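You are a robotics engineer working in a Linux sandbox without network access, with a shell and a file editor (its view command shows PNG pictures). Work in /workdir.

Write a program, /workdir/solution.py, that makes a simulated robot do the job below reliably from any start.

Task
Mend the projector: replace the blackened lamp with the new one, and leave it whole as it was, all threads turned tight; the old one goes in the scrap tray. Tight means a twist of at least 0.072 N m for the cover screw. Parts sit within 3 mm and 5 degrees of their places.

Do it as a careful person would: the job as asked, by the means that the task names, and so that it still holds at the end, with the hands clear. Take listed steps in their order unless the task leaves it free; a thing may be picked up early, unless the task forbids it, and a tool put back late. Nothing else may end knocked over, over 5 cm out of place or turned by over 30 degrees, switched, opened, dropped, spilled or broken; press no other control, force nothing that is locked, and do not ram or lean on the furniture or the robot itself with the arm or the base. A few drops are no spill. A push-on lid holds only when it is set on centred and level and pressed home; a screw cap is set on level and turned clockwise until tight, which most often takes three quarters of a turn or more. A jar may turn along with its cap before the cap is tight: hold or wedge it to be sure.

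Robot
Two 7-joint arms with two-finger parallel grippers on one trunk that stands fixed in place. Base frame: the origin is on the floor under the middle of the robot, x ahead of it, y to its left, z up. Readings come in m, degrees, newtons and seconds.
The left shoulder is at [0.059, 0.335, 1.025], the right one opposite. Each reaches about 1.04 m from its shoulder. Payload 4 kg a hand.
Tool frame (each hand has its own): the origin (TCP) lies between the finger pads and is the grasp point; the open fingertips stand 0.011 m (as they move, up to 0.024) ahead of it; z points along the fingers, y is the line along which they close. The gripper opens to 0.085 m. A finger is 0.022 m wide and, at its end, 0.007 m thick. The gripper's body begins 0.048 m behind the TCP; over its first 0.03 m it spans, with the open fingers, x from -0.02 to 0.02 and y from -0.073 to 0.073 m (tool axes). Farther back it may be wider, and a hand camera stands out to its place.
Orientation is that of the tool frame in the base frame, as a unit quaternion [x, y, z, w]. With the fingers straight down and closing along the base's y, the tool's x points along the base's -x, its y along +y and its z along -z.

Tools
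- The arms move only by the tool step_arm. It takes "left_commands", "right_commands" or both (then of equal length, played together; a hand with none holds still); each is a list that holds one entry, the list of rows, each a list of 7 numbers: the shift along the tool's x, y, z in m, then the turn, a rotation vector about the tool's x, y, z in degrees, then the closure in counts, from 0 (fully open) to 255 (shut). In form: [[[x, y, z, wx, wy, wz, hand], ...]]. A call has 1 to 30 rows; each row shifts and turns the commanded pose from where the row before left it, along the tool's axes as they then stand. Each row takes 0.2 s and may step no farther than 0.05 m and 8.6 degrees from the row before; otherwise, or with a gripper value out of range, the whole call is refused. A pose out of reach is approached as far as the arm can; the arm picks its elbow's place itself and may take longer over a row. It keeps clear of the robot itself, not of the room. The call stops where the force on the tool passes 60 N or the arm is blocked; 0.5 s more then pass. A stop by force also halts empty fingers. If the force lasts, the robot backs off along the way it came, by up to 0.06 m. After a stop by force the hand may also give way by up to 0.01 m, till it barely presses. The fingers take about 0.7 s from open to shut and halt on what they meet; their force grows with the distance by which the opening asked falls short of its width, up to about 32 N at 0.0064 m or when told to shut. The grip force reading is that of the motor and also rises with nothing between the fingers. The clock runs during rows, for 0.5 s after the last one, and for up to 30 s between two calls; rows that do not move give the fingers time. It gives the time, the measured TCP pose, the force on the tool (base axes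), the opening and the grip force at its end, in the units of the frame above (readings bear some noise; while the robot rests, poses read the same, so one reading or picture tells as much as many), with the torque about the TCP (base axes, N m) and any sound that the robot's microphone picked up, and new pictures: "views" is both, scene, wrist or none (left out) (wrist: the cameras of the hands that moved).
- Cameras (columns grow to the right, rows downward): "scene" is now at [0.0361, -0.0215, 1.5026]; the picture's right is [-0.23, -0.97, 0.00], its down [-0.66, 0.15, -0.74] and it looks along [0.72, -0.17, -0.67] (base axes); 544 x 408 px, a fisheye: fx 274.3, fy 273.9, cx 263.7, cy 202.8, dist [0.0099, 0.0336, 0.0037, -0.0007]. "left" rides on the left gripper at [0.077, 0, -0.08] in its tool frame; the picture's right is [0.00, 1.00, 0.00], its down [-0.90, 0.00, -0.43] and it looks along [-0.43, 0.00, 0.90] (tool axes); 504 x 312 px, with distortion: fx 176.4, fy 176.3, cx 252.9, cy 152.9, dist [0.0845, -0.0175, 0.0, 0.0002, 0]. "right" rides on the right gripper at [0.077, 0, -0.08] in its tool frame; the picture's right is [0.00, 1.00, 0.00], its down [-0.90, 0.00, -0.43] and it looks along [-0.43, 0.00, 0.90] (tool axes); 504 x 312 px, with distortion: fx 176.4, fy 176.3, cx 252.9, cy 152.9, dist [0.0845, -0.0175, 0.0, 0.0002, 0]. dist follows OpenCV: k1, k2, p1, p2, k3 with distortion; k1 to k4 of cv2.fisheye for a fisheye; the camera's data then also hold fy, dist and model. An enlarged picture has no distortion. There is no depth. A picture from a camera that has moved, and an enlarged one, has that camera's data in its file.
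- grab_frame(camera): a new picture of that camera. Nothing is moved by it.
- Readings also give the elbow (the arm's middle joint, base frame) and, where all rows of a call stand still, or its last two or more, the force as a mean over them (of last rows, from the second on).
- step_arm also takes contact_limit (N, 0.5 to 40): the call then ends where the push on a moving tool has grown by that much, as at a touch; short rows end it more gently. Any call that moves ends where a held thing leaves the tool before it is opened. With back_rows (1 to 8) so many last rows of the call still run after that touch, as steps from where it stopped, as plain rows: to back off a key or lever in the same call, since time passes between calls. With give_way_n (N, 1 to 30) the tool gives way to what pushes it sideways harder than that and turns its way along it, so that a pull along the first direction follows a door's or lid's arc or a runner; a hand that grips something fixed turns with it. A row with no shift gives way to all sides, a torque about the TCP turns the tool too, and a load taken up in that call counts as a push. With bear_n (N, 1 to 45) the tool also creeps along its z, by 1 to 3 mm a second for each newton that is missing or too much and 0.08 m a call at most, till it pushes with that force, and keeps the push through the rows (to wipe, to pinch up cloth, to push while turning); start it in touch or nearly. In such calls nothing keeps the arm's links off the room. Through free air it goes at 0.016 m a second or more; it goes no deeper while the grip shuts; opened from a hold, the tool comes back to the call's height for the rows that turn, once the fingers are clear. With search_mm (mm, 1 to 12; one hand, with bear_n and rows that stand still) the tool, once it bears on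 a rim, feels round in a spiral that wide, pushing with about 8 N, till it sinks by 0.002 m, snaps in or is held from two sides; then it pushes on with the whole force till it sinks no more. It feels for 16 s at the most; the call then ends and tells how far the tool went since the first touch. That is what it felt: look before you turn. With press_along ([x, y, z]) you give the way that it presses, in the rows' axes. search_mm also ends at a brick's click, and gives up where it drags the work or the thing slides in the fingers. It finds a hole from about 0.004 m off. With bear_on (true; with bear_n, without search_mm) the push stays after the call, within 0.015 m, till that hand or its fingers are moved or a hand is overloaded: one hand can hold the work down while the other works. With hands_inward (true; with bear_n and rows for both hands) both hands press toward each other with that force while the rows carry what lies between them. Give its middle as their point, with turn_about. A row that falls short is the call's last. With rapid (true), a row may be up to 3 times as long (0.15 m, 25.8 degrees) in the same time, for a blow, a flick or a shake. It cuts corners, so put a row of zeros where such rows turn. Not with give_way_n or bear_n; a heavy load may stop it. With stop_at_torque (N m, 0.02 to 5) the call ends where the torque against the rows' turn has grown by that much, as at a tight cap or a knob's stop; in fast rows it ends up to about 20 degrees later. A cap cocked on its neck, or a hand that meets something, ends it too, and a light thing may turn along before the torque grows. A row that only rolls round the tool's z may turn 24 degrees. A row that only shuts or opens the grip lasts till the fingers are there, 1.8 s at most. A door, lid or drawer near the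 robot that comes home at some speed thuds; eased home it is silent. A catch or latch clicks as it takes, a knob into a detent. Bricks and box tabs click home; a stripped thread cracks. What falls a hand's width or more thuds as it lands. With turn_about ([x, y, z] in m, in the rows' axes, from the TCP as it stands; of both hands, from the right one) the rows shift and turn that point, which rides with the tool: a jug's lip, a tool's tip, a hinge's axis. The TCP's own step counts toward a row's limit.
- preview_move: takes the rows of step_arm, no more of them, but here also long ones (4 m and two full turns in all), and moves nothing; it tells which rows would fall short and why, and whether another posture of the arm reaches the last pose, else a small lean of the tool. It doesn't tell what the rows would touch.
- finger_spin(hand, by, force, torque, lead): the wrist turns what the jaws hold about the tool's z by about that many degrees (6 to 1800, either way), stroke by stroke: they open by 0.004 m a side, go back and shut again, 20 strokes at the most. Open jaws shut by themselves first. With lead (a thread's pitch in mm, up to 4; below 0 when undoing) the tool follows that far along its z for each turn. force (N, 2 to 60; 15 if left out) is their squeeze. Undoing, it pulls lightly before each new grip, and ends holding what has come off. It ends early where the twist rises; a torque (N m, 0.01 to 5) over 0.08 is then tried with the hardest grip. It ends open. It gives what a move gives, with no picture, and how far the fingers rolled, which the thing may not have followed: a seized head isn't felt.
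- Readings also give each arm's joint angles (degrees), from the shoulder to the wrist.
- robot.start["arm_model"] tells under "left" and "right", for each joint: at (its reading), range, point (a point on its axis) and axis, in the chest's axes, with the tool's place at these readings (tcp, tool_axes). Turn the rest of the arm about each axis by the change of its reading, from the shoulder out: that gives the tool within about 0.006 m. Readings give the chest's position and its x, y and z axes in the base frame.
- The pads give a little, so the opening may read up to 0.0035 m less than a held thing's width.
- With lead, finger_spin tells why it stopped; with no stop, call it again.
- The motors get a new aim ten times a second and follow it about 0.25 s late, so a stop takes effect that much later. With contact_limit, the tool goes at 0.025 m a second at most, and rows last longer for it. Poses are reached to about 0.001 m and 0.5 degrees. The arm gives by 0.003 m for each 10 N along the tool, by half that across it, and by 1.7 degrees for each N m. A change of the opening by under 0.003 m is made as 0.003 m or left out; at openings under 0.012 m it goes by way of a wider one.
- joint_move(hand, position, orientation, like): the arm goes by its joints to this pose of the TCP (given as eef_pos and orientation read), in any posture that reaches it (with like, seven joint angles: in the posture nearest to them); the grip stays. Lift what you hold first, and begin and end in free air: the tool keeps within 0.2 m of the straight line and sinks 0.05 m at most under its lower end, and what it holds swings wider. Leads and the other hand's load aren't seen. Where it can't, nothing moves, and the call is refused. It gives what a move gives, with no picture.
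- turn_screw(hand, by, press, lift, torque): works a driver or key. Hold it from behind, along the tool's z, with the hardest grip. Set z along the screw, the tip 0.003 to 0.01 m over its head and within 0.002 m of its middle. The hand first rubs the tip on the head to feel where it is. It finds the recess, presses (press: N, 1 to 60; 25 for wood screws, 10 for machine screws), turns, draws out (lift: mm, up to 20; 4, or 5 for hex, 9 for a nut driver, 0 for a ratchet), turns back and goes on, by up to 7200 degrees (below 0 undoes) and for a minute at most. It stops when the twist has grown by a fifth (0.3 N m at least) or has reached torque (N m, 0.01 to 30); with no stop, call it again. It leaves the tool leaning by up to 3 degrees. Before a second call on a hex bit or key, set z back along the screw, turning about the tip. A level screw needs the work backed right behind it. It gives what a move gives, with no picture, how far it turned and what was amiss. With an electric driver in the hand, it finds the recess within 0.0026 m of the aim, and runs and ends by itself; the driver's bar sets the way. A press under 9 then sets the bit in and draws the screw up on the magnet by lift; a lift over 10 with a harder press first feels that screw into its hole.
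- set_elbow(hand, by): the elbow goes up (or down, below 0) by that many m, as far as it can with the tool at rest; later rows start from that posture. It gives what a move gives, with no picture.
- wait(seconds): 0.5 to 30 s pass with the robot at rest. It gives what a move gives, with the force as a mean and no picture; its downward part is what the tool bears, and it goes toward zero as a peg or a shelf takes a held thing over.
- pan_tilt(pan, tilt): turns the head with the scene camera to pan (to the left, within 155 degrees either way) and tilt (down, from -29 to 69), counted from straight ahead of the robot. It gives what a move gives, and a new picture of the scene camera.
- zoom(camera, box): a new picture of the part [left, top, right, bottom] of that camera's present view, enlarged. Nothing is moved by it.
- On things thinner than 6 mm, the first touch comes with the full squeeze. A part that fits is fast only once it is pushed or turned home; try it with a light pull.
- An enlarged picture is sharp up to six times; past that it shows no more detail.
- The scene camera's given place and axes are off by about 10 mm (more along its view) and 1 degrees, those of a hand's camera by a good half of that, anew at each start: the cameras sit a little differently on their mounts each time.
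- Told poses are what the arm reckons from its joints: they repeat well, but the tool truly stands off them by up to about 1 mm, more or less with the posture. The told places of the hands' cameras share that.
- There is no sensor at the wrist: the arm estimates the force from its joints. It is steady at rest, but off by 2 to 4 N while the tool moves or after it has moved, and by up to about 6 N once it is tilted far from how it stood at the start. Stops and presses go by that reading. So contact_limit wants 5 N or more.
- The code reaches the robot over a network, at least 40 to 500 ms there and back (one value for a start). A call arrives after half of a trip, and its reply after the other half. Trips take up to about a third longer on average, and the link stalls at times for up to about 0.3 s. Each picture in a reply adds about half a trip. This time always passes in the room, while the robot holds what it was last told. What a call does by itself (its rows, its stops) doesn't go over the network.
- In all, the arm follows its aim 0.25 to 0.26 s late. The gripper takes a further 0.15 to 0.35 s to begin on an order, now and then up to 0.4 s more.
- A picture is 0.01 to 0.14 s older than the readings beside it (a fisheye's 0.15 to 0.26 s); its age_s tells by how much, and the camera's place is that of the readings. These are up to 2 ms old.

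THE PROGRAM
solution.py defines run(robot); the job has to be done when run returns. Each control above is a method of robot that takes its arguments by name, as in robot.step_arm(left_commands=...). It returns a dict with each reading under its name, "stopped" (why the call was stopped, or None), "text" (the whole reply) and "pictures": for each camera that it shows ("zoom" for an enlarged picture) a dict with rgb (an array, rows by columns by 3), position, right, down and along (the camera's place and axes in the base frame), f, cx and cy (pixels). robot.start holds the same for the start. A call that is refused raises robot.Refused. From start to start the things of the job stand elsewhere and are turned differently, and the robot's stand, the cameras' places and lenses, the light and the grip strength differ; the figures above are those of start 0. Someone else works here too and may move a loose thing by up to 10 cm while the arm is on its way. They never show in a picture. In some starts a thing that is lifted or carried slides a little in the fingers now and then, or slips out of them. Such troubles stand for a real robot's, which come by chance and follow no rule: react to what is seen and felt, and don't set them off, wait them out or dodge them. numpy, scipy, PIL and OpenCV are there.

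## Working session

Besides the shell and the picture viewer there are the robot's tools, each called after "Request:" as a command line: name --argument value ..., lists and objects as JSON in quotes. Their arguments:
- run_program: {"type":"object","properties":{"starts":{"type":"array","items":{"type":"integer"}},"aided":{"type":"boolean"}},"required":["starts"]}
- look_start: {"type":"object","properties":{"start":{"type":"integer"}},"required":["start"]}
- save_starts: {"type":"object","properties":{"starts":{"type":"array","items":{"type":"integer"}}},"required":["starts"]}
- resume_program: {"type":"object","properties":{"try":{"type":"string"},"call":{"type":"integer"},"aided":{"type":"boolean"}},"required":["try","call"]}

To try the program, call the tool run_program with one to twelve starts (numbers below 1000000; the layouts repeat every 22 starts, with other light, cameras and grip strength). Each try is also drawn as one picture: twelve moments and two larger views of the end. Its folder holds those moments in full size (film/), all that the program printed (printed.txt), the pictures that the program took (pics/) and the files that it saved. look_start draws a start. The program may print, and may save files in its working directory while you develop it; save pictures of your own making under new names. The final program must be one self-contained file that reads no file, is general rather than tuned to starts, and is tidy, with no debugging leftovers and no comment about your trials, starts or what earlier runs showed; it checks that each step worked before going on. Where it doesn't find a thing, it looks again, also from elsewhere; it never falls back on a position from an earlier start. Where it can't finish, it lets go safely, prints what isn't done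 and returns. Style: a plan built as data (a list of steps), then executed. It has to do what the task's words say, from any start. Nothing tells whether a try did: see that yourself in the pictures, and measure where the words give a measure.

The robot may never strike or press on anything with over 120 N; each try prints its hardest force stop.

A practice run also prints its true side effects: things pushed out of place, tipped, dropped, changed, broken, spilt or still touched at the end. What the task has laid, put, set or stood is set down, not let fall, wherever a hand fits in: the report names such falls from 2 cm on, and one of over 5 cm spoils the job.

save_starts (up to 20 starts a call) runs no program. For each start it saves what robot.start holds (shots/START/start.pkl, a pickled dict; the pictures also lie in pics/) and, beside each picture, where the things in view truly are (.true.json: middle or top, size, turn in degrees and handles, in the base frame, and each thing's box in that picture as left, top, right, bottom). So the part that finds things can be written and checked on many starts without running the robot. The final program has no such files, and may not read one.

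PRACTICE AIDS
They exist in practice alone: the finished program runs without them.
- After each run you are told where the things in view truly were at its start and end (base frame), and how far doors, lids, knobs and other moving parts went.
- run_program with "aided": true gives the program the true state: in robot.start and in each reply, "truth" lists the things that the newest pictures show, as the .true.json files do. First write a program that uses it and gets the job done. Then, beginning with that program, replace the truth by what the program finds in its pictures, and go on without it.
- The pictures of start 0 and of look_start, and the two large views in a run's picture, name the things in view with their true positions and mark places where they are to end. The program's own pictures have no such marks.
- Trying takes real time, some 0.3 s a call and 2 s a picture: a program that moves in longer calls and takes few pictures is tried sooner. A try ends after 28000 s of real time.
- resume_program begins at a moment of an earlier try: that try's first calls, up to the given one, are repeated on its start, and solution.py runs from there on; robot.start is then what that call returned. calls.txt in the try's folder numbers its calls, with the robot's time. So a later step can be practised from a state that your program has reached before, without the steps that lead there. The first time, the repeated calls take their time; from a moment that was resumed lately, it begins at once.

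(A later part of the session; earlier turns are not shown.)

```bash
cd /workdir && cat src/30_arm*
```

```text
# --------------------------------------------------------------------------------------------------- the robot

UPPER_ARM, FOREARM, WRIST_TO_TCP, LONGEST_REACH = 0.4207, 0.3144, 0.3095, 0.727
EASY_JOINTS = (-22, 19, -17, 84, 6, 78, 149)
CAMERA_MOUNT = frame((0.077, 0, -0.08)) @ turn(-25.5 * Y) @ turn(90 * Z)
FULL_OPENING, OPENING_PER_COUNT = 0.0853, 0.0003345
PAD_DEPTH, FINGER_HALF = 0.012, 0.011  # from the middle of a pad to its tip, and to its side
HOVER = 0.085  # a grip begins and ends this far over its place
HAND = [block((-20, 20), (-73, 73), (-110, -48)), block((-48, 48), (-48, 48), (-310, -78)),
        block((48, 96), (-16, 16), (-110, -72)), block((48, 72), (-50, 50), (-200, -145))]

Posture = namedtuple("Posture", "reach lean swerve bend twist")


def fingertips_ahead(opening):
    """How far the fingertips stand ahead of the TCP: they swing forward as they close."""
    return np.sqrt(0.05715 ** 2 - (opening / 2 - 0.0062) ** 2) - 0.0331


@lru_cache
def fingers(opening):
    inner, tip = opening / 2 / MM, fingertips_ahead(opening) / MM
    return [shape for side in (-1, 1) for shape in (
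        block((-11, 11), (side * inner, side * (inner + 8)), (tip - 21, tip)),
        block((-11, 11), (side * inner, side * (inner + 14)), (tip - 39, tip - 21)),
        block((-15, 15), (side * inner, side * (inner + 28)), (-48, tip - 39)))]


def roll_between(start, goal):
    swung = turn(swing_between(start[:3, 2], goal[:3, 2])) @ start
    return turn_of(inverse(swung) @ goal)[2]


def line(start, goal, step, full_turns=0):
    """Poses along the straight way to the goal; the hand rolls the shortest way, and so many full turns more."""
    swing, roll = swing_between(start[:3, 2], goal[:3, 2]), roll_between(start, goal) + 360 * full_turns
    way = goal[:3, 3] - start[:3, 3]
    count = 1 + int(max(np.linalg.norm(way) / step, np.hypot(np.linalg.norm(swing), roll) / 8))
    return [shifted(turned_about(start, start[:3, 3], share * swing), share * way) @ turn(share * roll * Z)
            for share in np.arange(1, count + 1) / count]


def arc(start, point, angle, step):
    """Poses along a turn about the vertical through a point."""
    count = 1 + int(abs(angle) / step)
    return [turned_about(start, point, angle * share * Z) for share in np.arange(1, count + 1) / count]


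class Head:
    """The camera that overlooks the table."""

    def __init__(self, robot):
        self.robot, self.lens, self.mount = robot, robot.start["pictures"]["scene"], np.eye(4)

    def face(self, point):
        way = point - self.lens["position"]
        reply = self.robot.pan_tilt(pan=float(bearing(way)), tilt=float(min(angle_between(way, Z) - 90, 69)))
        self.lens = reply["pictures"]["scene"]

    def look(self, point, radius):
        """An enlarged picture of what lies within radius of the point."""
        way = (point - self.lens["position"]) @ told_axes(self.lens)
        pixel = [self.lens["cx"], self.lens["cy"]] + self.lens["f"] * np.radians(angle_between(way, Z)) * unit(way[:2])
        half = np.clip(self.lens["f"] * np.arctan(radius / np.linalg.norm(way)), 45, 200)
        pixel = np.clip(pixel, half, np.array(self.lens["rgb"].shape[1::-1]) - half)
        box = [round(edge) for edge in (*(pixel - half), *(pixel + half))]
        picture = self.robot.zoom(camera="scene", box=box)["pictures"]["zoom"]
        return View(picture, frame(picture["position"], told_axes(picture)), self.mount)

    def overview(self, centre):
        self.face(centre)
        across = unit(np.cross(Z, centre - self.lens["position"]))
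        return [self.look(centre + shift * across, 0.35) for shift in (0, 0.33, -0.33)] + [self.look(centre, 0.9)]

    def calibrate(self, shapes, pose):
        """Find how the camera really sits, from where it sees a thing whose pose is known."""
        middle, slack = apply(pose, middle_of(shapes)), freedom((10, 10, 10), (1, 1, 1))
        self.face(middle)
        view = self.look(middle, 0.2)
        match = slide(view, shapes, pose, 0.06, 2, view.axes[:, 2])
        match = fit([view], shapes, match.pose, slack, (12, 8, 6, 4, 3, 2), view.eye)
        if match.score > 0.5:
            self.mount = inverse(view.hand) @ pose @ inverse(match.pose) @ view.camera


class Chain:
    """An arm's joints.  The robot follows a path with the least turning of them, so their course can be foreseen."""

    def __init__(self, start, name):
        model = start["arm_model"][name]
        self.chest = frame(start["chest position"], np.transpose(start["chest axes"]))
        self.tool = frame(model["tcp"], Rotation.from_matrix(np.transpose(model["tool_axes"])).as_matrix())
        self.at, self.stops, self.points, self.axes = (np.array(model[key]) for key in ("at", "range", "point", "axis"))

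    def forward(self, joints):
        """The tool's pose, and a point and the direction of each joint's axis."""
        pose, points, axes = self.chest, [], []
        for angle, point, axis in zip(joints - self.at, self.points, unit(self.axes)):
            points.append(apply(pose, point))
            axes.append(pose[:3, :3] @ axis)
            pose = pose @ frame(point) @ turn(angle * axis) @ frame(-point)
        return pose @ self.tool, np.array(points), np.array(axes)

    def pose(self, joints):
        return self.forward(joints)[0]

    def course(self, joints, poses, margin):
        """The joints at each of the poses, as far as they keep that margin from their stops and need not leap."""
        found = []
        for goal in poses:
            last = joints
            for _ in range(3):
                pose, points, axes = self.forward(joints)
                levers = np.hstack([np.cross(axes, pose[:3, 3] - points), axes]).T
                error = [*(goal - pose)[:3, 3], *np.radians(turn_of(goal @ inverse(pose)))]
                joints = joints + np.degrees(np.linalg.pinv(levers) @ error)
            room = np.minimum(joints - self.stops[:, 0], self.stops[:, 1] - joints).min()
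            if room < margin or abs(joints - last).max() > 25 or np.linalg.norm(error) > MM:
                break
            found.append(joints)
        return found


class Arm:
    def __init__(self, robot, name, side):
        self.robot, self.name, self.side = robot, name, side
        self.chain = Chain(robot.start, name)
        self.shoulder = np.array([0.059, 0.335 * side, 1.025])
        self.lens, self.mount = robot.start["pictures"][name], CAMERA_MOUNT
        self.closure = 0
        self.held = self.hold = self.grip = None  # the part in the fingers, its hold, and its pose in the tool frame
        self.stuck = False
        self.read(robot.start)

    def read(self, reply):
        axes = Rotation.from_quat(reply[self.name + "_orientation"]).as_matrix()
        self.pose = frame(reply[self.name + "_eef_pos"], axes)
        self.opening, self.squeeze = reply[self.name + "_gripper_width"], reply[self.name + "_grip_force"]
        self.lift = reply[self.name + "_contact_force"][2]
        self.joints = np.array(reply[self.name + "_joint angles"])
        self.twist = -self.side * self.joints[6]
        if self.held and self.opening < max(self.hold.width - 0.008, 0.003):
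            raise Trouble(f"the {self.give_up().name} slipped out of the fingers")

    def give_up(self):
        part, self.held = self.held, None
        part.lost_at = apply(self.pose @ self.grip, part.middle)
        return part

    # What it can reach.

    def bearing_to(self, point):
        return bearing(point - self.shoulder)

    def posture(self, pose):
        """With the elbow up: the wrist's distance from the shoulder, the upper arm's lean and the wrist's angles."""
        span = pose[:3, 3] - WRIST_TO_TCP * pose[:3, 2] - self.shoulder
        reach = np.linalg.norm(span)
        along = (FOREARM ** 2 - UPPER_ARM ** 2 + reach ** 2) / (2 * reach)
        up = unit(Z - span * span[2] / reach ** 2)
        forearm = along * span / reach - np.sqrt(max(FOREARM ** 2 - along ** 2, 0)) * up
        hinge = np.cross(forearm, pose[:3, 2])
        return Posture(reach, angle_between(span, Z) - angle_between(span, span - forearm),
                       angle_between(hinge, np.cross(Z, span)), angle_between(forearm, pose[:3, 2]),
                       np.degrees(np.arctan2(hinge @ pose[:3, 0], -hinge @ pose[:3, 1])))

    def strain(self, pose):
        """How near the pose is to the arm's limits: 0 is at ease, and infinity is beyond them."""
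        reach, lean, swerve, bend, twist = self.posture(pose)
        shares = [(reach - 0.67) / (LONGEST_REACH - 0.67), (0.4 - reach) / 0.1, (22 - lean) / 14, (bend - 100) / 12,
                  (40 - bend) / 25, (swerve - 75) / 35, (abs(twist) - 110) / 50]
        return np.inf if max(shares) > 1 else float(np.sum(np.maximum(shares, 0) ** 2))

    def is_tangled(self):
        """Whether the arm got stuck, or its shoulder or wrist has bent over to the other side."""
        return self.stuck or min(self.joints[1], self.joints[5]) < 0

    def joint_move(self, pose, like):
        """Go to the pose by the joints, and tell whether the robot found a way."""
        try:
            self.read(self.robot.joint_move(hand=self.name, position=pose[:3, 3].tolist(), like=like.tolist(),
                                            orientation=Rotation.from_matrix(pose[:3, :3]).as_quat().tolist()))
        except self.robot.Refused:
            return False
        return True

    def turn_joints(self, joints):
        """Rise, then turn all joints together to these angles: at one go, or else in short stages."""
        joints, goal = np.array(joints), self.chain.pose(joints)
        if self.pose[2, 3] < goal[2, 3] - 0.02:
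            self.play(self.rows(line(self.pose, self.drawn_in(at_least(self.pose, goal[2, 3])), 0.02)))
        if not self.joint_move(goal, joints):
            for stages_left in range(8, 0, -1):
                like = self.joints + (joints - self.joints) / stages_left
                pose = at_least(self.chain.pose(like), goal[2, 3])
                if not self.joint_move(pose, like):
                    self.play(self.rows(line(self.pose, pose, 0.01)) + self.still())
        self.stuck = abs(self.joints - joints).max() > 25
        if self.stuck:
            raise Trouble(f"the {self.name} arm cannot change its posture")

    def raise_elbow(self):
        """Over many moves the elbow wanders off to the side, and the joints come near their ends."""
        if abs(self.joints[2]) > 40:
            self.read(self.robot.set_elbow(hand=self.name, by=0.3))

    def drawn_in(self, pose):
        """The pose, brought towards the shoulder as far as is needed to reach it."""
        inward = unit((self.shoulder - pose[:3, 3]) * [1, 1, 0])
        for _ in range(100):
            if self.posture(pose).reach < LONGEST_REACH:
                break
            pose = shifted(pose, 3 * MM * inward)
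        return pose

    # Moving.

    def rows(self, poses):
        rows, last = [], self.pose
        for pose in poses:
            change = inverse(last) @ pose
            shift, spin = change[:3, 3].round(4), turn_of(change).round(1)
            rows.append([*shift.tolist(), *spin.tolist(), self.closure])
            last = last @ frame(shift) @ turn(spin)
        return rows

    def still(self):
        return [[0] * 6 + [self.closure]]

    def play(self, rows, **options):
        """Run the rows, and tell whether the arm was stopped on the way."""
        for first in range(0, len(rows), 30):
            reply = self.robot.step_arm(**{self.name + "_commands": [rows[first:first + 30]]}, **options)
            self.read(reply)
            if reply["stopped"]:
                return True
        return False

    def is_at(self, goal, within, degrees):
        return is_near(self.pose, goal, within, degrees)

    def move(self, goal, full_turns=0):
        self.play(self.rows(line(self.pose, goal, 0.035, full_turns)) + self.still())
        if not self.is_at(goal, 0.006, 2):
            self.play(self.rows(line(self.pose, goal, 0.02)) + self.still())
        if not self.is_at(goal, 0.02, 6):
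            self.stuck = True
            raise Trouble(f"the {self.name} arm did not get where it should")

    def settle(self, goal):
        """Take out what is left of the error at the end of a move."""
        for _ in range(4):
            if self.is_at(goal, 0.4 * MM, 0.3):
                return
            self.play(self.rows(line(self.pose, goal, 0.01)) + self.still(), contact_limit=12)

    def roll_to(self, pose, way):
        """Roll the hand that way about its own axis, till it is turned like the pose."""
        angle = way * ((way * roll_between(self.pose, pose) + 10) % 360 - 10)
        count = 1 + int(abs(angle) / 23)
        self.play([[0, 0, 0, 0, 0, round(angle / count, 2), self.closure]] * count)

    def feel_to(self, goal, step=0.005, limit=10):
        """Go slowly towards the goal, and tell whether something was touched."""
        return self.play(self.rows(line(self.pose, goal, step)), contact_limit=limit)

    def touch_down(self, depth, limit=6):
        return self.feel_to(shifted(self.pose, -depth * Z), MM, limit)

    def pressing(self, force):
        """The options for a call that presses down with so much more than the force that is read now."""
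        return {"bear_n": float(max(self.lift + force, 1)), "press_along": (-Z @ self.pose[:3, :3]).tolist()}

    def way_across(self, goal, height):
        """Where a passage at that height to the goal begins and ends, and the wrist's full turns on the way."""
        start, end = (self.drawn_in(at_least(pose, height)) for pose in (self.pose, goal))
        return start, end, round((self.twist - self.posture(end).twist - roll_between(self.pose, goal)) / 360)

    def travel(self, goal, height):
        """Go up to the height, across and down, turning the wrist the way round that its stops allow."""
        start, end, full_turns = self.way_across(goal, height)
        if full_turns or not self.is_at(goal, 0.03, 20):
            if self.pose[2, 3] < height - 0.01:
                self.move(start)
            self.move(end, self.way_across(goal, height)[2])
        if not self.is_at(goal, 0.003, 1):
            self.move(goal)

    def open_to(self, opening):
        closure = int(np.clip((FULL_OPENING - opening) / OPENING_PER_COUNT, 0, 255))
        if closure != self.closure:
            self.closure = closure
            self.play(self.still())

    def release(self, hold):
        """Open the fingers a little, and draw them off upwards before they spread."""
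        start = self.pose
        self.open_to(hold.width + 0.016)
        self.feel_to(shifted(start, 0.04 * Z))
        self.move(self.drawn_in(shifted(start, HOVER * Z)))
        self.open_to(FULL_OPENING)

    # Seeing.

    def picture(self, left=0, top=0, width=504):
        box = [round(left), round(top), round(left + width), min(round(top + width * 312 / 504), 312)]
        picture = self.robot.zoom(camera=self.name, box=box)["pictures"]["zoom"]
        view = View(picture, frame(self.pose[:3, 3], told_axes(picture) @ CAMERA_MOUNT[:3, :3].T), self.mount)
        view.in_the_way = [(fingers(round(self.opening, 3)), view.hand)]
        return view

    def overview(self):
        return [self.picture(left, top, 300) for top, left in product((0, 126), (0, 204))] + [self.picture()]

    def look(self, point, radius):
        """An enlarged picture of what lies within radius of the point."""
        x, y, depth = apply(inverse(self.pose @ self.mount), point)
        depth = max(depth, 0.02)
        offset, (k1, k2) = complex(x, y) / depth, self.lens["dist"][:2]
        square = min(abs(offset), 1.5) ** 2
        offset *= 1 + k1 * square + k2 * square ** 2
        pixel = complex(self.lens["cx"], self.lens["cy"]) + self.lens["f"] * offset
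        height = np.clip(2.2 * self.lens["f"] * radius / depth, 52, 312)
        width = height * 504 / 312
        return self.picture(np.clip(pixel.real - width / 2, 0, 504 - width),
                            np.clip(pixel.imag - height / 2, 0, 312 - height), width)

    def calibrate(self):
        """Find how the camera really sits on the hand, from where it sees the open fingers.  Tells if that worked."""
        self.open_to(FULL_OPENING)
        whole, *close = self.picture(), self.picture(20, 150, 252), self.picture(232, 150, 252)
        for view in [whole, *close]:
            view.in_the_way = []
        hand, along, slack = whole.hand, whole.axes[:, 2], freedom((4, 4, 4), (0.5, 0.5, 0.5))
        match = best(slide(whole, FINGER_RIMS, shifted(hand, depth * along), 0.014, 2, along)
                     for depth in np.linspace(-0.016, 0.016, 9))
        match = fit([whole], FINGER_RIMS, match.pose, slack, (8, 5, 3), whole.eye)
        match = fit(close, FINGER_RIMS + FINGER_SEAMS, match.pose, slack, pivot=whole.eye)
        if match.score > 0.7:
            self.mount = inverse(match.pose) @ whole.camera
        return match.score > 0.7

    def check_grip(self):
        """Measure how the part sits in the fingers: it may have slid down, or swung unless it hangs straight."""
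        part = self.held
        view = self.look(apply(self.pose @ self.grip, part.middle), part.radius + 0.01)
        pose, hinge = view.hand @ self.grip, view.hand[:3, 1]
        pads = apply(view.hand, (fingertips_ahead(self.opening) - PAD_DEPTH) * Z)
        may_swing = not part.is_round(part.origin)
        slack = freedom((2, 1, 2), (0.3, 3 * may_swing, 2), view.hand[:3, :3])
        guesses = [shifted(turned_about(pose, pads, swing * hinge), MM * (across * np.cross(hinge, Z) - drop * Z))
                   for swing in (range(-32, 33, 4) if may_swing else [0])
                   for across, drop in product((-3, 0, 3), range(-12, 28, 3))]
        rough = sorted(guesses, key=lambda guess: -score(view, part.shapes, guess))
        matches = [fit([view], part.shapes, guess, slack, (10, 6, 4, 3, 2, 1.5)) for guess in [pose] + rough[:4]]
        match = max(matches, key=lambda m: m.score - 8 * distance(apply(m.pose @ inverse(pose), pads), pads))
        if match.score > 0.5:
            self.grip = inverse(view.hand) @ match.pose

    def height_over(self, place):
        return apply(self.pose @ self.grip - place, self.held.middle)[2]

    def holds_over(self, place, height):
        """Whether the held part is more than that over the place, and has not just slid down in the fingers."""
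        if self.height_over(place) > height:
            self.check_grip()
        return self.height_over(place) > height
```

```bash
cd /workdir && cat src/40_bench*
```

```text
# ---------------------------------------------------------------------------------------------------- the bench

ROOMY = 0.02
WORK_AREA = 0.48  # round the projector; farther out there may be a wall
ROBOT_AREA = 0.4  # round the trunk
SCATTER = [0 * X, 0.15 * Y, -0.15 * Y, -0.15 * X, 0.15 * X, 0.3 * Y, -0.3 * Y]  # from where a screw was dropped
# Where the left hand overlooks the table, mirrored for the right one: heading, tilt, roll, x, y and height.
LOOKOUTS = [(10, 17, 0, 0.53, 0.2, 0.32), (-25, 25, 180, 0.585, 0.09, 0.35), (5, 25, 180, 0.637, 0.385, 0.35)]

Option = namedtuple("Option", "cost arm pose hold", defaults=[None] * 3)


class HeldFast(Trouble):
    """A part does not come away under a light pull."""


def cheapest(options, trouble):
    option = min(options, key=lambda option: option.cost, default=Option(np.inf))
    if option.cost == np.inf:
        raise Trouble(trouble)
    return option


def clearance(boxes, obstacles):
    """The least gap between two sets of boxes, up to ROOMY."""
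    low, high = boxes.min(axis=1)[:, None], boxes.max(axis=1)[:, None]
    apart = np.maximum(low - obstacles.max(axis=1), obstacles.min(axis=1) - high).max(axis=2)
    return min([ROOMY] + [gap_between(boxes[i], obstacles[k]) for i, k in np.argwhere(apart < ROOMY)])


class Bench:
    """Keeps track of where the things are, looks for them and carries them about."""

    def __init__(self, robot):
        self.head, self.arms = Head(robot), [Arm(robot, "left", 1), Arm(robot, "right", -1)]
        self.at_work = None
        self.table = 0.75  # a usual height, till the projector has been seen
        self.bad_spots = []  # where a part was to be set down, but no table was felt
        self.false_screws = []  # where a fallen screw seemed to lie, but the fingers found none
        lamp_stances = [resting(0.004, [0]), resting(0.014, range(0, 360, 20), 90)]
        self.projector = Part("projector", PROJECTOR, [resting(DECK_HEIGHT, ALL_ROUND)])
        self.leaflet = Part("leaflet", LEAFLET, [resting(0.137, ALL_ROUND, -60)])
        self.tray = Part("scrap tray", TRAY, [resting(0, HALF_ROUND)])
        self.driver = Part("screwdriver", DRIVER, [resting(0.0155, ALL_ROUND, 83.5)], BY_HANDLE, BY_HANDLE_ANYHOW)
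        self.new_lamp = Part("new lamp", [*LAMP_ENDS, lathe(BULB, LIGHT)], lamp_stances, BY_BULB, BY_BASE)
        self.old_lamp = Part("blackened lamp", [*LAMP_ENDS, lathe(BULB, DARK)], lamp_stances, BY_BULB, BY_BASE)
        self.shield = Part("heat shield", SHIELD, [resting(0.004, [0]), resting(0.022, range(0, 360, 20), 90)],
                           BY_SLEEVE)
        self.cover = Part("cover", COVER, [resting(0.009, HALF_ROUND)], BY_SIDES)
        self.pegs = Part("pair of pegs", PEGS, [resting(0.02, ALL_ROUND)])
        self.fitted = [self.old_lamp, self.shield, self.cover]
        self.parts = [self.projector, self.leaflet, self.tray, self.driver, self.new_lamp, self.pegs, *self.fitted]
        self.screws = [Screw(Socket(self.projector, MM * np.array([*post, 0]) + COVER_TOP * Z, THREAD_LENGTH),
                             Socket(self.pegs, MM * np.array([*spot, 0]), 0)) for post, spot in zip(POSTS, PEG_SPOTS)]

    # Going about.

    def rest(self, arm):
        if arm.is_tangled():
            arm.turn_joints(EASY_JOINTS)
        arm.travel(arm.chain.pose(EASY_JOINTS), self.table + 0.25)

    def make_way(self):
        if self.at_work:
            self.rest(self.at_work)
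        self.at_work = None

    def go(self, arm, pose):
        """One arm works at a time: the other one first goes out of its way."""
        if self.at_work is not arm or arm.is_tangled():
            self.make_way()
        self.at_work = arm
        arm.travel(pose, self.carrying_height(arm, pose) if arm.held else self.table + 0.25)
        arm.raise_elbow()

    def carrying_height(self, arm, goal):
        """What is carried may slip, so it is lifted no higher than it takes to pass well over the other things."""
        boxes = np.array([shape.box for shape in HAND + fingers(arm.hold.width)] + arm.held.boxes(arm.grip))
        obstacles = self.obstacles() + 0.01 * Z
        for height in self.table + np.arange(0.14, 0.29, 0.02):
            start, end, full_turns = arm.way_across(goal, height)
            if all(clearance(apply(pose, boxes), obstacles) >= ROOMY for pose in line(start, end, 0.03, full_turns)):
                break
        return height

    def recover(self):
        """After a mishap: open an empty hand and lift it straight up, clear of everything."""
        for arm in self.arms:
            if not arm.held:
                arm.open_to(min(arm.opening + 0.012, FULL_OPENING))
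            if arm.pose[2, 3] < self.table + 0.24:
                arm.feel_to(shifted(arm.pose, 0.03 * Z), limit=20)
                arm.move(arm.drawn_in(shifted(arm.pose, (self.table + 0.25 - arm.pose[2, 3]) * Z)))
            if not arm.held:
                arm.open_to(FULL_OPENING)

    def holder(self, part):
        return next((arm for arm in self.arms if arm.held is part), None)

    def usable_arms(self):
        return [arm for arm in self.arms if arm.held] or self.arms

    def known(self, *but):
        return [part for part in self.parts if part.pose is not None and part not in but]

    def obstacles(self, *but):
        """Boxes round the things.  A hand comes from above, so the room under an overhang is no use to it."""
        boxes = np.reshape([box for part in self.known(*but) for box in part.boxes(part.pose)], (-1, 8, 3))
        boxes[np.ptp(boxes[:, ::2, 2], axis=1) < 0.1 * MM, ::2, 2] = self.table - 0.01
        return boxes

    def middle_of_work(self):
        return np.array([0.68, 0, self.table] if self.projector.pose is None
                        else [*self.projector.centre[:2], self.table])

    def effort(self, arm, pose, opening, obstacles, least_gap=0.003, rise=HOVER):
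        """What it costs to bring the hand down to the pose: infinity where that is out of reach or too tight."""
        strain = arm.strain(pose) + arm.strain(shifted(pose, rise * Z))
        if strain == np.inf:
            return np.inf
        boxes = apply(pose, [shape.box for shape in HAND + fingers(opening)])
        astray = (abs(boxes[..., 1]) > 0.5) & (level_distance(boxes, self.middle_of_work()) > WORK_AREA + 0.14)
        if boxes[..., 2].min() < self.table or astray.any() or (arm.side * boxes[..., 1]).min() < -0.26:
            return np.inf
        gap = min(clearance(boxes, obstacles), boxes[:len(HAND), :, 2].min() - self.table - 0.008)
        return strain + 3 * (1 - gap / ROOMY) if gap > least_gap else np.inf

    def grip_effort(self, arm, pose, hold, obstacles):
        return self.effort(arm, shifted(pose, hold.touch * Z), hold.opening, obstacles, hold.least_gap)

    # Finding things.

    def note(self, part, pose):
        if part is self.cover and pose[:3, 0] @ self.projector.pose[:3, 0] < 0:
            pose = pose @ turn(180 * Z)  # it looks the same from both ends
        part.pose = pose
        if part is self.projector:
            self.table = pose[2, 3] - DECK_HEIGHT
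            for inner in self.fitted:
                inner.pose = pose
        for screw in self.screws:
            if screw.socket and screw.socket.thing is part:
                screw.pose = pose @ screw.socket.places[0]

    def note_table(self, height):
        """Take the table's height from a touch, which is surer than a match."""
        for thing in (self.pegs, self.projector):
            thing.give = 0
            self.note(thing, shifted(thing.pose, (height + (thing.stances[0].pose - thing.pose)[2, 3]) * Z))

    def marks(self, part, close):
        """The shapes by which the part is known, from close by or from afar."""
        if part is self.pegs:
            holes = [hole for screw, hole in zip(self.screws, PEG_HOLES) if screw.socket is not screw.peg]
            return PEG_TOPS + holes + (BOARD_CORNER if close else PEGS + BOARD)
        if part is not self.projector:
            return part.shapes
        return (DECK if close else PROJECTOR) + (COVER if self.cover in self.fitted else [])

    def what_hides(self, part):
        but = [part, self.tray, *([self.cover] if part is self.projector and self.cover in self.fitted else [])]
        return [(other.shapes, other.pose) for other in self.known(*but)]

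    def with_what_hides(self, view, part):
        """Tell the view what is in its way.  A screw is only believed where nothing else might look like one."""
        if part in self.screws:
            for other in self.known(self.projector, self.leaflet, self.tray, self.pegs, *self.fitted):
                view.overlook(other.shapes, other.pose, 0.002)
            for screw in self.screws:
                for socket in (screw.hole, screw.peg):
                    view.overlook(SCREW[:1] if socket is screw.socket else MOUTH, socket.mouth, 0.0015)
            for pose in self.false_screws:
                view.overlook(SCREW, pose, 0)
        else:
            view.in_the_way += self.what_hides(part)
            view.in_the_way += [(arm.held.shapes, arm.pose @ arm.grip) for arm in self.arms if arm.held]
        return view

    def viewpoint(self, part, pose, point, away, slants):
        """The easiest hand pose for a clear look at a point of the part, from that far and at one of the slants."""
        obstacles, hiding, options = self.obstacles(), self.what_hides(part), []
        for arm, heading, slant in product(self.usable_arms(), ALL_ROUND, slants):
            eye, hand = point - away * pointing(heading, slant)[:3, 2], pointing(heading, slant + 10, 180)
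            hand = shifted(hand, eye - apply(hand, arm.mount[:3, 3]))
            cost = self.effort(arm, hand, FULL_OPENING, obstacles, 0.01, 0) + slants.index(slant)
            if cost < np.inf:
                cost += 2 * distance(arm.pose[:3, 3], eye) + abs(arm.posture(hand).twist - arm.twist) / 180
                options.append(Option(cost + 6 * (1 - part.share_in_sight(pose, eye, hiding)), arm, hand))
        return cheapest(options, f"no hand can look at the {part.name}")

    def floor_under(self, point):
        """The point, lowered onto the top of whatever is under it."""
        things = [(part.shapes, part.pose) for part in self.known(self.leaflet, self.tray)] + [(BOARD, self.pegs.pose)]
        tops = [pose[2, 3] + shape.box[-1, 2] for shapes, pose in things if is_upright(pose) for shape in shapes
                if all(abs(apply(inverse(pose), point) - shape.box.mean(axis=0))[:2] < np.ptp(shape.box, 0)[:2] / 2)]
        return np.array([*point[:2], max([self.table] + tops)])

    def appearances(self, part, pose):
        """Pairs of shapes and poses: the ways in which the part may look, if it is about where that pose has it."""
        middle = apply(pose, part.middle)
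        if part in self.screws:
            spot = self.floor_under(middle)
            looks = [(SCREW_SIDE, part.ON_ITS_SIDE), (SCREW_UNDERSIDE, part.ON_ITS_HEAD), (SCREW_TOP, part.ON_ITS_TIP)]
            if any(level_distance(socket.mouth[:3, 3], spot) < 0.006 for socket in (part.hole, part.peg)):
                looks[-1] = SCREW_TOP, part.LEANING_IN_A_HOLE
            return [(shapes, part.places([spot], stance, stance.turns)) for shapes, stance in looks]
        poses = [turned_about(pose, middle, angle * Z) for angle in ([0] if part.is_round(pose) else [0, -7, 7])]
        poses += [] if is_upright(part.stances[-1].pose) else part.poses_at([*middle[:2], self.table])
        return [(self.marks(part, True), poses)]

    def examine(self, arm, part, guess, roughly=False):
        """Match the part in an enlarged picture of where it is thought to be."""
        middle, radius = apply(guess, part.middle), part.radius
        doubt = min(0.045, 2 * radius) if roughly else min(0.02, radius)
        if part is self.projector:
            middle, radius = apply(guess, 0.04 * Z), 0.06
        view = self.with_what_hides(arm.look(middle, radius + 0.6 * doubt), part)
        return best(locate(view, shapes, poses, doubt, part.slack) for shapes, poses in self.appearances(part, guess))

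    def believe(self, part, match):
        """Note the match if it is good enough, and tell whether it is."""
        if match.score > part.least_match:
            self.note(part, match.pose)
            part.clarity = match.score
        return match.score > part.least_match

    def verify(self, part, guesses):
        """Take a hand's camera close to each of the guesses, till one of them proves to be the part."""
        found = []
        for guess in guesses:
            if best(found).score > SURE_MATCH:
                break
            try:
                _, arm, pose, _ = self.viewpoint(part, guess, apply(guess, part.middle), *part.outlook)
            except Trouble:
                continue
            self.go(arm, pose)
            found.append(self.examine(arm, part, self.examine(arm, part, guess, roughly=True).pose))
        return self.believe(part, best(found))

    def lookouts(self, arm):
        return [shifted(pointing(heading * arm.side, tilt, roll), (x, y * arm.side, self.table + height))
                for heading, tilt, roll, x, y, height in LOOKOUTS]

    def overviews(self):
        """Sets of pictures of the table: first from the head, then from the hands, the nearest lookout first."""
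        self.make_way()
        yield self.head.overview(self.middle_of_work())
        stops = [(arm, pose) for arm in self.usable_arms() for pose in self.lookouts(arm)]
        for arm, pose in sorted(stops, key=lambda stop: distance(stop[1][:3, 3], self.middle_of_work())):
            self.go(arm, pose)
            yield arm.overview()

    def sight(self, part, views):
        radius = WORK_AREA + (0.3 if self.projector.pose is None else 0)
        views = [self.with_what_hides(view, part) for view in views]
        found = sightings(views, part, self.marks(part, False), self.middle_of_work(), radius)
        return [match for match in found if level_distance(match.pose[:3, 3], 0) > ROBOT_AREA]

    def floor_along(self, view, pixel):
        """Where the line of sight through the pixel comes down, or None if that is hidden or far off."""
        ray = view.ray(pixel)
        for height in self.table + np.arange(0.15, 0, -0.004) if ray[2] < -0.4 else ():
            point = view.eye + ray * (height - view.eye[2]) / ray[2]
            floor = self.floor_under(point)
            if height < floor[2] + 0.006:
                return floor if in_sight(view.eye, floor[None], view.in_the_way)[0] else None
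        return None

    def specks_near(self, screw):
        """From afar a screw is a mere speck.  Gives lists of its likely poses, looking ever farther round."""
        tried = []
        for shift in SCATTER:
            spot, found = self.floor_under(screw.lost_at + shift), []
            try:
                _, arm, pose, _ = self.viewpoint(screw, frame(spot), spot, 0.24, (15, 0, 30))
            except Trouble:
                continue
            self.go(arm, pose)
            for view in arm.overview()[:-1]:
                for merit, pixel in specks(self.with_what_hides(view, screw), round(BY_HEAD.width * view.scale(spot))):
                    point = self.floor_along(view, pixel)
                    if merit and point is not None:
                        found.append((merit - 0.5 * level_distance(point, spot), point))
            fresh = len(tried)
            for _, point in sorted(found, key=lambda pair: -pair[0]):
                if len(tried) < fresh + 8 and all(level_distance(point, other) > 0.01 for other in tried):
                    tried.append(point)
            yield screw.places(tried[fresh:], screw.ON_ITS_SIDE, [0])

    def search(self, part):
        rounds = self.specks_near(part) if part in self.screws else (
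            [match.pose for match in self.sight(part, views)[:3] if match.score > FAIR_MATCH]
            for views in self.overviews())
        if not any(self.verify(part, guesses) for guesses in rounds):
            raise Trouble(f"found no {part.name}")

    def find(self, part):
        """A part that has got lost may have dropped back to where it came from, into its seat, or on the table."""
        if part.pose is None and not self.holder(part):
            likely = []
            if part.lost_at is not None:
                likely = [pose for pose in (part.origin, self.projector.pose)
                          if level_distance(apply(pose, part.middle), part.lost_at) < 0.03]
                likely += part.places([[*part.lost_at[:2], self.table]], part.stances[0], [yaw_of(part.origin)])
            if not self.verify(part, likely):
                self.search(part)

    def confirm(self, arm, part):
        """Make sure of where the part is: someone may have moved it."""
        if not (self.believe(part, self.examine(arm, part, part.pose)) or self.verify(part, [part.pose])):
            self.search(part)

    def approach(self, thing, plan, lookout):
        """Go and look at the thing from the lookout for the planned option; plan anew if it is elsewhere."""
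        for _ in range(4):
            option, expected = plan(), thing.pose
            self.go(option.arm, lookout(option))
            self.confirm(option.arm, thing)
            if is_near(expected, thing.pose, 0.012, 10):
                self.go(option.arm, lookout(option))
                return option._replace(pose=thing.pose @ inverse(expected) @ option.pose)
        raise Trouble(f"the {thing.name} is not where it was seen")

    def free_places(self, part, stance, yaws):
        """Poses of the part near the projector where the table or the board is bare all under it, best first."""
        def has_room(place):
            cells = (np.vstack(part.boxes(place)) + apply(place, part.middle) - 2 * spots[0, 0]) / (2 * cell)
            return pick_up_pixels(room, cells[:, 0] + 1j * cells[:, 1]).min() > part.radius / 2

        cell, centre, found = 0.005, self.middle_of_work(), []
        spots = spots_round(centre, WORK_AREA + 0.07, cell)
        self.make_way()
        self.head.face(centre)
        view = self.head.look(centre, WORK_AREA + 0.1)
        away = {thing: level_distance(spots, thing.centre) - thing.radius for thing in self.known(self.leaflet)}
        room = cell * np.max([bare_room(view, spots, (away[thing] > 0) & (away[thing] < 0.05))
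                              for thing in (self.projector, self.tray, self.driver) if thing in away], axis=0)
        apart = np.min([gaps for thing, gaps in away.items() if thing is not part]
                       + [level_distance(spots, bad) - 0.03 for bad in self.bad_spots], axis=0)
        out = level_distance(spots, centre)
        merit = np.minimum(room, 0.08) + 0.5 * np.minimum(apart, 0.14) - 0.1 * out
        for arm in self.usable_arms():
            left = (out < WORK_AREA) & (np.minimum(room, apart) > 0.04)
            left &= abs(level_distance(spots, arm.shoulder) - 0.56) < 0.14
            for _ in range(8):
                if left.any():
                    found.append((merit[left].max(), spots[left][merit[left].argmax()]))
                    left &= level_distance(spots, found[-1][1]) > 0.04
        found.sort(key=lambda pair: -pair[0])
        return list(filter(has_room, part.places([spot for _, spot in found], stance, yaws)))

    # Carrying things.  A place is a pose of the part, relative to an anchor, or in the base frame without one.

    def choose_place(self, arm, part, hold, grip, anchor, places):
        base = np.eye(4) if anchor is None else anchor.pose
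        obstacles = self.obstacles(part, self.tray, *(self.fitted if anchor is self.projector else []))
        options = [Option(self.grip_effort(arm, base @ place @ inverse(grip), hold, obstacles) + rank / len(places),
                          arm, base @ place) for rank, place in enumerate(places)]
        return min(options, key=lambda option: option.cost, default=Option(np.inf))

    def choose_grasp(self, part, pose, anchor, places):
        """The easiest way to take the part from the pose to one of the places.  Other holds are a last resort."""
        obstacles = self.obstacles(part)
        options = [Option(10 * rank + cost + self.grip_effort(arm, hand, hold, obstacles), arm, hand, hold)
                   for rank, hold in enumerate(part.holds[:1] if is_upright(pose) else part.holds)
                   for cost, hand in part.grasps(pose, hold) for arm in self.arms]
        chosen, tried = Option(np.inf), 0
        for cost, arm, hand, hold in sorted(options, key=lambda option: option.cost):
            if cost >= chosen.cost or tried > 20:
                break
            cost += self.choose_place(arm, part, hold, part.grip_in(hand, pose), anchor, places).cost
            tried += cost < np.inf
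            if cost < chosen.cost:
                chosen = Option(cost, arm, hand, hold)
        return chosen

    def can_carry(self, part, anchor, places):
        arm = self.holder(part)
        if arm:
            return self.choose_place(arm, part, arm.hold, arm.grip, anchor, places).cost < np.inf
        return self.choose_grasp(part, part.pose, anchor, places).cost < np.inf

    def seize(self, part, anchor, places):
        """Close the fingers on the part, with a grip that suits one of the places.  Returns the arm and the hold."""
        def plan():
            return cheapest([self.choose_grasp(part, part.pose, anchor, places or [part.pose])],
                            f"no hand can take the {part.name} to its place")

        self.find(part)
        _, arm, grasp, hold = self.approach(self.projector if part in self.fitted else part, plan,
                                            lambda option: shifted(option.pose, HOVER * Z))
        arm.open_to(hold.opening)
        arm.move(shifted(grasp, 0.05 * Z))
        if arm.feel_to(shifted(grasp, 0.004 * Z)) and not arm.is_at(grasp, 0.008, 2):
            raise Trouble(f"something is in the way of the fingers at the {part.name}")
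        for higher in (0, 0.002, 0.004):  # the fingers may close on the holder that the part lies in
            arm.open_to(hold.opening)
            arm.settle(shifted(grasp, higher * Z))
            arm.open_to(0)
            if arm.opening < hold.width + 0.004:
                break
        if not -0.005 < arm.opening - hold.width < 0.004:
            raise Trouble(f"the fingers did not get the {part.name}")
        return arm, hold

    def take(self, part, anchor, places):
        """Pick the part up, unless it is in a hand already, and return the arm."""
        if self.holder(part):
            return self.holder(part)
        arm, hold = self.seize(part, anchor, places)
        grasp, fitted = arm.pose, self.fitted
        arm.held, arm.hold, arm.grip = part, hold, part.grip_in(grasp, part.pose)
        part.origin, part.pose = part.pose, None
        self.fitted = [inner for inner in fitted if inner is not part]
        if arm.feel_to(shifted(grasp, 0.025 * Z), 0.003, 14 if part is self.cover else 30):
            arm.held, part.pose, self.fitted = None, part.origin, fitted
            arm.feel_to(grasp)
            raise HeldFast(f"the {part.name} is still held fast")
        arm.move(shifted(grasp, HOVER * Z))
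        return arm

    def put(self, arm, anchor, places):
        """Set the held part down on the best of the places, let go and look whether it is there."""
        part = arm.held

        def plan():
            return cheapest([self.choose_place(arm, part, arm.hold, arm.grip, anchor, places)],
                            f"no place for the {part.name}")

        def hand_at(place, lift):
            return shifted(place @ inverse(arm.grip), lift * Z)

        def beside(option):
            hand = hand_at(option.pose, HOVER + part.radius - 0.02)
            return arm.drawn_in(shifted(hand, -1.2 * part.radius * unit(hand[:3, 0] * [1, 1, 0])))

        arm.check_grip()
        if anchor is None:
            place = plan().pose
            self.go(arm, hand_at(place, HOVER))
        else:
            place = self.approach(anchor, plan, beside).pose
        arm.move(hand_at(place, HOVER))
        arm.check_grip()
        arm.move(hand_at(place, HOVER))
        touched = arm.feel_to(hand_at(place, 0.022))
        if not touched:
            arm.settle(hand_at(place, 0.018))
        pressing = arm.pressing(10)
        touched = touched or arm.touch_down(0.033)
        if anchor is self.projector:
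            self.push_home(arm, place, pressing)
        elif not touched or arm.holds_over(place, 0.012):
            self.bad_spots.append(place[:3, 3])
            raise Trouble(f"the {part.name} does not rest on the table")
        self.let_go(arm)
        if anchor is self.projector:
            self.check_seat(arm, part)
        else:
            self.confirm(arm, part)

    def let_go(self, arm):
        part = arm.give_up()
        part.pose = arm.pose @ arm.grip
        if is_upright(part.pose):
            part.pose = turned_about(part.pose, part.pose[:3, 3], swing_between(part.pose[:3, 2], Z))
        arm.release(arm.hold)

    def push_home(self, arm, seat, pressing):
        """Press the held part down; if it then stands on the rim, feel it into its seat."""
        arm.play(arm.still() * 4, **pressing)
        if arm.holds_over(seat, 0.003) and arm.height_over(seat) < 0.018:
            arm.play(arm.still() * 3, search_mm=4, **pressing)
        if arm.holds_over(seat, 0.003):
            raise Trouble(f"the {arm.held.name} does not go into its seat")

    def check_seat(self, arm, part):
        """Look whether the part stands in its seat, and not higher up."""
        others = self.fitted
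        self.fitted = others + [part]
        self.confirm(arm, self.projector)
        view = self.with_what_hides(arm.look(part.centre, part.radius + 0.012), part)
        match = best(fit([view], part.shapes, shifted(part.pose, lift * Z), freedom((0.5, 0.5, 1), (0, 0, 0)))
                     for lift in (0, 0.006, 0.013))
        if match.score < FAIR_MATCH or match.pose[2, 3] - part.pose[2, 3] > 0.004:
            self.fitted, part.pose = others, None if match.score < FAIR_MATCH else match.pose
            raise Trouble(f"the {part.name} is not in its seat")

    def carry(self, part, anchor, places):
        self.put(self.take(part, anchor, places), anchor, places)
```

```bash
cd /workdir && sed -n 1,270p src/50_job.py
```

```text
# ---------------------------------------------------------------------------------------------------- the job

LOOSEN, TIGHTEN = 1, -1  # the way a screw turns, seen from above
BIT_OFFSET = -11.5  # from a screw's slots to the heading of a hand whose driver fits them
LEADS = (10, 22, 10, 34, 10)  # round by round, the driver is set on this far short of the slots and turned into them
ENOUGH_TURN = 24  # with the driver: this frees a tight screw, and takes a snug one well past the twist asked for
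STROKE, RISE_PER_STROKE = 270, 0.000525  # with the fingers
UPRIGHT_REACH, LONGEST_SLIDE = 0.69, 0.035  # from a shoulder to a screw; of the projector on the table
# Where a screw is tried, in millimetres from where the hole was seen, till it goes in.
TRIALS = [(0, 0, 0)] + [(1.8 * np.cos(at), 1.8 * np.sin(at), 0) for at in np.radians([0, 180, 60, 240, 120, 300])]
# The driver's tip is rubbed over a screw's head in this spiral, in millimetres, till it drops into the recess.
RUB = [(reach * np.cos(at), 0.6 * reach * np.sin(at), 0)
       for reach, at in zip(np.interp(range(26), (0, 16, 21, 24), (0.5, 2.2, 2.2, 0)), 0.9 * np.arange(26))]
# The driver is gripped from the side, so the hand has to swing round the screw.  It sets out from one of these
# postures: to pass on the arm's outside, on its inside, or straight ahead, with the elbow out and the wrist bent back.
GATEWAYS = [(-4, 20, 1, 89, -38, 66, -90), (35, 20, 2, 90, 37, 64, 92), (-32, 45, -94, 99, -108, -64, -54)]

# The hand comes over the screw with the entry heading, goes round to the start, and swings through the angle.
Swing = namedtuple("Swing", "merit gateway entry start angle")


def short_of(hand):
    """Where the hand has a clear look at a screw's place, before it goes there."""
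    return shifted(hand, 0.03 * (Z - unit(hand[:3, 0] * [1, 1, 0])))


class Job(Bench):
    def __init__(self, robot):
        super().__init__(robot)
        self.driver_home = None

    def hole_of(self, screw):
        return screw.hole.mouth[:3, 3]

    # The steps of the plan.

    def get_ready(self):
        self.withdraw()
        for arm in self.arms:
            elsewhere = self.lookouts(arm)
            while not arm.calibrate():
                if not elsewhere:
                    raise Trouble(f"the {arm.name} camera does not show its fingers clearly")
                self.go(arm, elsewhere.pop(0))

    def survey(self):
        self.mind_the_leaflet()
        self.search(self.projector)
        self.make_way()
        self.head.calibrate(self.marks(self.projector, False), self.projector.pose)
        self.mind_the_leaflet()
        for part in (self.tray, self.driver, self.new_lamp, self.pegs):
            self.search(part)

    def bring_projector_near(self):
        """The fingertips can only turn a screw from straight above: slide the projector if one is too far out."""
        ways = [min(((arm.shoulder - self.hole_of(screw)) * [1, 1, 0] for arm in self.arms), key=np.linalg.norm)
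                for screw in self.screws]
        way = max(ways, key=np.linalg.norm)
        pull = unit(way) * np.clip(np.linalg.norm(way) - UPRIGHT_REACH, 0, LONGEST_SLIDE)
        goal = shifted(self.projector.pose, pull)
        room = clearance(np.array(self.projector.boxes(goal)), self.obstacles(self.projector, *self.fitted))
        if np.linalg.norm(pull) > 0.01 and room > 0.005:
            arm, hold = self.seize(self.cover, None, [])
            start = arm.pose[:3, 3]
            arm.feel_to(shifted(arm.pose, pull), 0.002, 25)
            self.note(self.projector, shifted(self.projector.pose, (arm.pose[:3, 3] - start) * [1, 1, 0]))
            arm.release(hold)
            self.confirm(arm, self.projector)

    def stand_ready(self, name):
        """See to it that the part stands upright, where a hand can take it to its seat."""
        part = getattr(self, name)
        for _ in range(4):
            self.find(part)
            upright = is_upright(part.origin if self.holder(part) else part.pose)
            if upright and self.can_carry(part, self.projector, self.seats(part)):
                return
            self.move_to_free_spot(part)
        raise Trouble(f"the {part.name} cannot be stood up within reach")

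    def drive_screws(self, way):
        """Turn both screws with the driver, till their slots are seen to have gone round far enough."""
        leads = list(LEADS)
        while True:
            self.put_driver_back()
            to_do = [screw for screw in self.screws if not self.is_driven(screw, way)]
            if not to_do:
                return
            if not leads:
                raise Trouble("the driver does not turn the screws")
            arm, lead = self.take_driver(), leads.pop(0)
            for screw in to_do:
                self.drive(arm, screw, way, lead)

    def undo_screw(self, number):
        height = 0
        for _ in range(4):
            strokes = max(round((THREAD_LENGTH - height) / RISE_PER_STROKE), 1) + 1
            height, kept_hold = self.spin(self.screws[number], LOOSEN, [STROKE] * strokes)
            if (kept_hold and height > 0.85 * THREAD_LENGTH) or height < -THREAD_LENGTH:
                return
        raise Trouble("the screw does not come up")

    def park_screw(self, number):
        screw = self.screws[number]
        try:
            self.move_screw(screw, screw.peg)
        except HeldFast:
            self.recover()
            self.spin(screw, LOOSEN, [STROKE] * 4)
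            raise

    def set_aside(self, name):
        part = getattr(self, name)
        self.find(part)
        if self.holder(part) or level_distance(part.centre, self.projector.pose[:3, 3]) < 0.05:
            yaws = yaw_of(self.projector.pose) + np.array([0, 30, -30, 60, -60])
            self.carry(part, None, self.free_places(part, part.stances[0], yaws))

    def scrap_old_lamp(self):
        lamp, spots = self.old_lamp, [0 * X, 0.025 * X, -0.025 * X]
        self.find(lamp)
        if not self.is_in_tray(lamp):
            standing = is_upright(lamp.origin if self.holder(lamp) else lamp.pose)
            self.carry(lamp, self.tray, lamp.places(spots, lamp.stances[0 if standing else 1], ALL_ROUND))
        if not self.is_in_tray(lamp):
            raise Trouble("the blackened lamp is not in the tray")

    def fit_part(self, name):
        part = getattr(self, name)
        if part not in self.fitted:
            self.stand_ready(name)
            self.carry(part, self.projector, self.seats(part))

    def run_screw_in(self, number):
        """Put the screw in its hole and spin it in, till it is down and the fingers slip on it."""
        screw = self.screws[number]
        self.move_screw(screw, screw.hole)
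        for strokes in (7, 3, 3, 3):
            height = self.spin(screw, TIGHTEN, [STROKE] * strokes)[0]
            self.check_socket(self.look_into(screw.hole), screw)
            if height < 0.0008:
                before = self.slots_of(screw)
                kept_hold = self.spin(screw, TIGHTEN, [225])[1]
                if kept_hold and abs(wrapped(self.slots_of(screw) - before, 90)) < 12:
                    return
        raise Trouble("the screw does not go down")

    def withdraw(self):
        for arm in self.arms:
            self.rest(arm)
        self.at_work = None

    def put_away(self):
        self.put_driver_back()
        for arm in self.arms:
            if arm.held in self.screws:
                self.move_screw(arm.held, arm.held.peg)
            elif arm.held:
                self.move_to_free_spot(arm.held)

    def empty_hands(self):
        """The last resort: lower what is held to where it came from, or else straight down, and let go."""
        for arm in self.arms:
            if arm.held and arm.touch_down(arm.pose[2, 3] - self.table):
                self.let_go(arm)

    # The loose parts.

    def mind_the_leaflet(self):
        """Note where the leaflet stands, if there is one: it is in the way, and it has pictures of the parts."""
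        self.leaflet.pose = None
        match = best(self.sight(self.leaflet, next(self.overviews())))
        if match.score > SURE_MATCH:
            self.leaflet.pose = match.pose

    def seats(self, part):
        return [turn(yaw * Z) for yaw in ([0] if part is self.cover else ALL_ROUND)]

    def is_in_tray(self, part):
        return part.pose is not None and all(abs(apply(inverse(self.tray.pose), part.centre)) < (0.06, 0.04, 0.04))

    def move_to_free_spot(self, part):
        """Stand the part on a free spot; if no grip allows that, lay it there so that the next grip will."""
        def upright(place):
            return part.places([[*apply(place, part.middle)[:2], self.table]], part.stances[0], EVERY_WAY)

        places = self.free_places(part, part.stances[0], EVERY_WAY)
        if self.can_carry(part, None, places):
            self.carry(part, None, places)
        else:
            self.carry(part, None, self.halfway_places(part, part.stances[-1], upright))

    def halfway_places(self, part, stance, goals, let_go_in=None):
        """Free places to lay the part, from which a new grip can take it on; goals gives the poses to go on to.
        It may be let go in another stance, from which it topples into the first."""
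        change = inverse(stance.pose) @ (let_go_in or stance).pose
        onward = [(self.choose_grasp(part, place, None, goals(place)).cost, place @ change)
                  for place in self.free_places(part, stance, EVERY_WAY)]
        for most in (2, 4, 8, 16):
            places = [place for cost, place in onward if cost < most]
            if self.can_carry(part, None, places):
                break
        return places

    def take_driver(self):
        """Pick up the screwdriver; first move the new lamp away, if it stands too close for the fingers."""
        self.find(self.driver)
        self.find(self.new_lamp)
        if level_distance(self.new_lamp.centre, apply(self.driver.pose, BY_HANDLE.height * Z)) < 0.08:
            self.move_to_free_spot(self.new_lamp)
        arm = self.take(self.driver, None, [])
        if self.driver_home is None:
            self.driver_home = self.driver.origin
        return arm

    def put_driver_back(self):
        """Lay it where it was found; if it has swung in the fingers, one end may have to touch down first."""
        home = self.driver_home
        if home is not None:
            handle, across = apply(home, BY_HANDLE.height * Z), unit(np.cross(home[:3, 2], Z))
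            places = [turned_about(home, handle, tilt * across) for tilt in (0, 6, -6, 12, 18)]
            self.find(self.driver)
            if not self.can_carry(self.driver, None, places):
                self.carry(self.driver, None, self.halfway_places(self.driver, self.driver.stances[0], lambda _: places))
            self.carry(self.driver, None, places)
            self.driver_home = None

    # The screws.

    def see(self, arm, shapes, pose, turns=(0,)):
        """The match for something as small as a screw's head, within a few millimetres of the pose."""
        slack = freedom((1, 1, 0), (0, 0, 4 if len(turns) > 1 else 0))
        return locate(arm.look(pose[:3, 3], 0.01), shapes, [pose @ turn(angle * Z) for angle in turns], 0.003,
                      lambda _: slack)

    def look_into(self, socket):
        """Take a hand's camera straight over the socket, and return the arm."""
        def plan():
            return self.viewpoint(socket.thing, socket.thing.pose, socket.mouth[:3, 3], *FROM_ABOVE)

        return self.approach(socket.thing, plan, lambda option: option.pose).arm

    def check_socket(self, arm, screw):
        """Look whether the screw stands upright in its socket, and exactly where."""
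        match = self.see(arm, HEAD_TOP, screw.pose)
        if match.score < CLEAR_MATCH:
            screw.lost_at, screw.socket, screw.pose = screw.centre, None, None
            raise Trouble("the screw is not in its hole")
        screw.pose = match.pose

    def find_screw(self, screw):
        """A screw that has got lost may have dropped into one of its sockets, or anywhere round about."""
        for socket in (screw.hole, screw.peg):
            if screw.pose is None and not self.holder(screw):
                if level_distance(socket.mouth[:3, 3], screw.lost_at) < 0.03:
                    match = self.see(self.look_into(socket), HEAD_TOP, socket.thing.pose @ socket.places[0])
                    if match.score > CLEAR_MATCH:
                        screw.socket, screw.pose = socket, match.pose
        if screw.pose is None and not self.holder(screw):
            self.search(screw)

    def take_screw(self, screw, anchor, places):
        """Pinch the screw by its head, unless it is in a hand already, and return the arm."""
        def plan():
            return cheapest([self.choose_grasp(screw, screw.pose, anchor, places)],
                            "no hand can take the screw to its place")
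```

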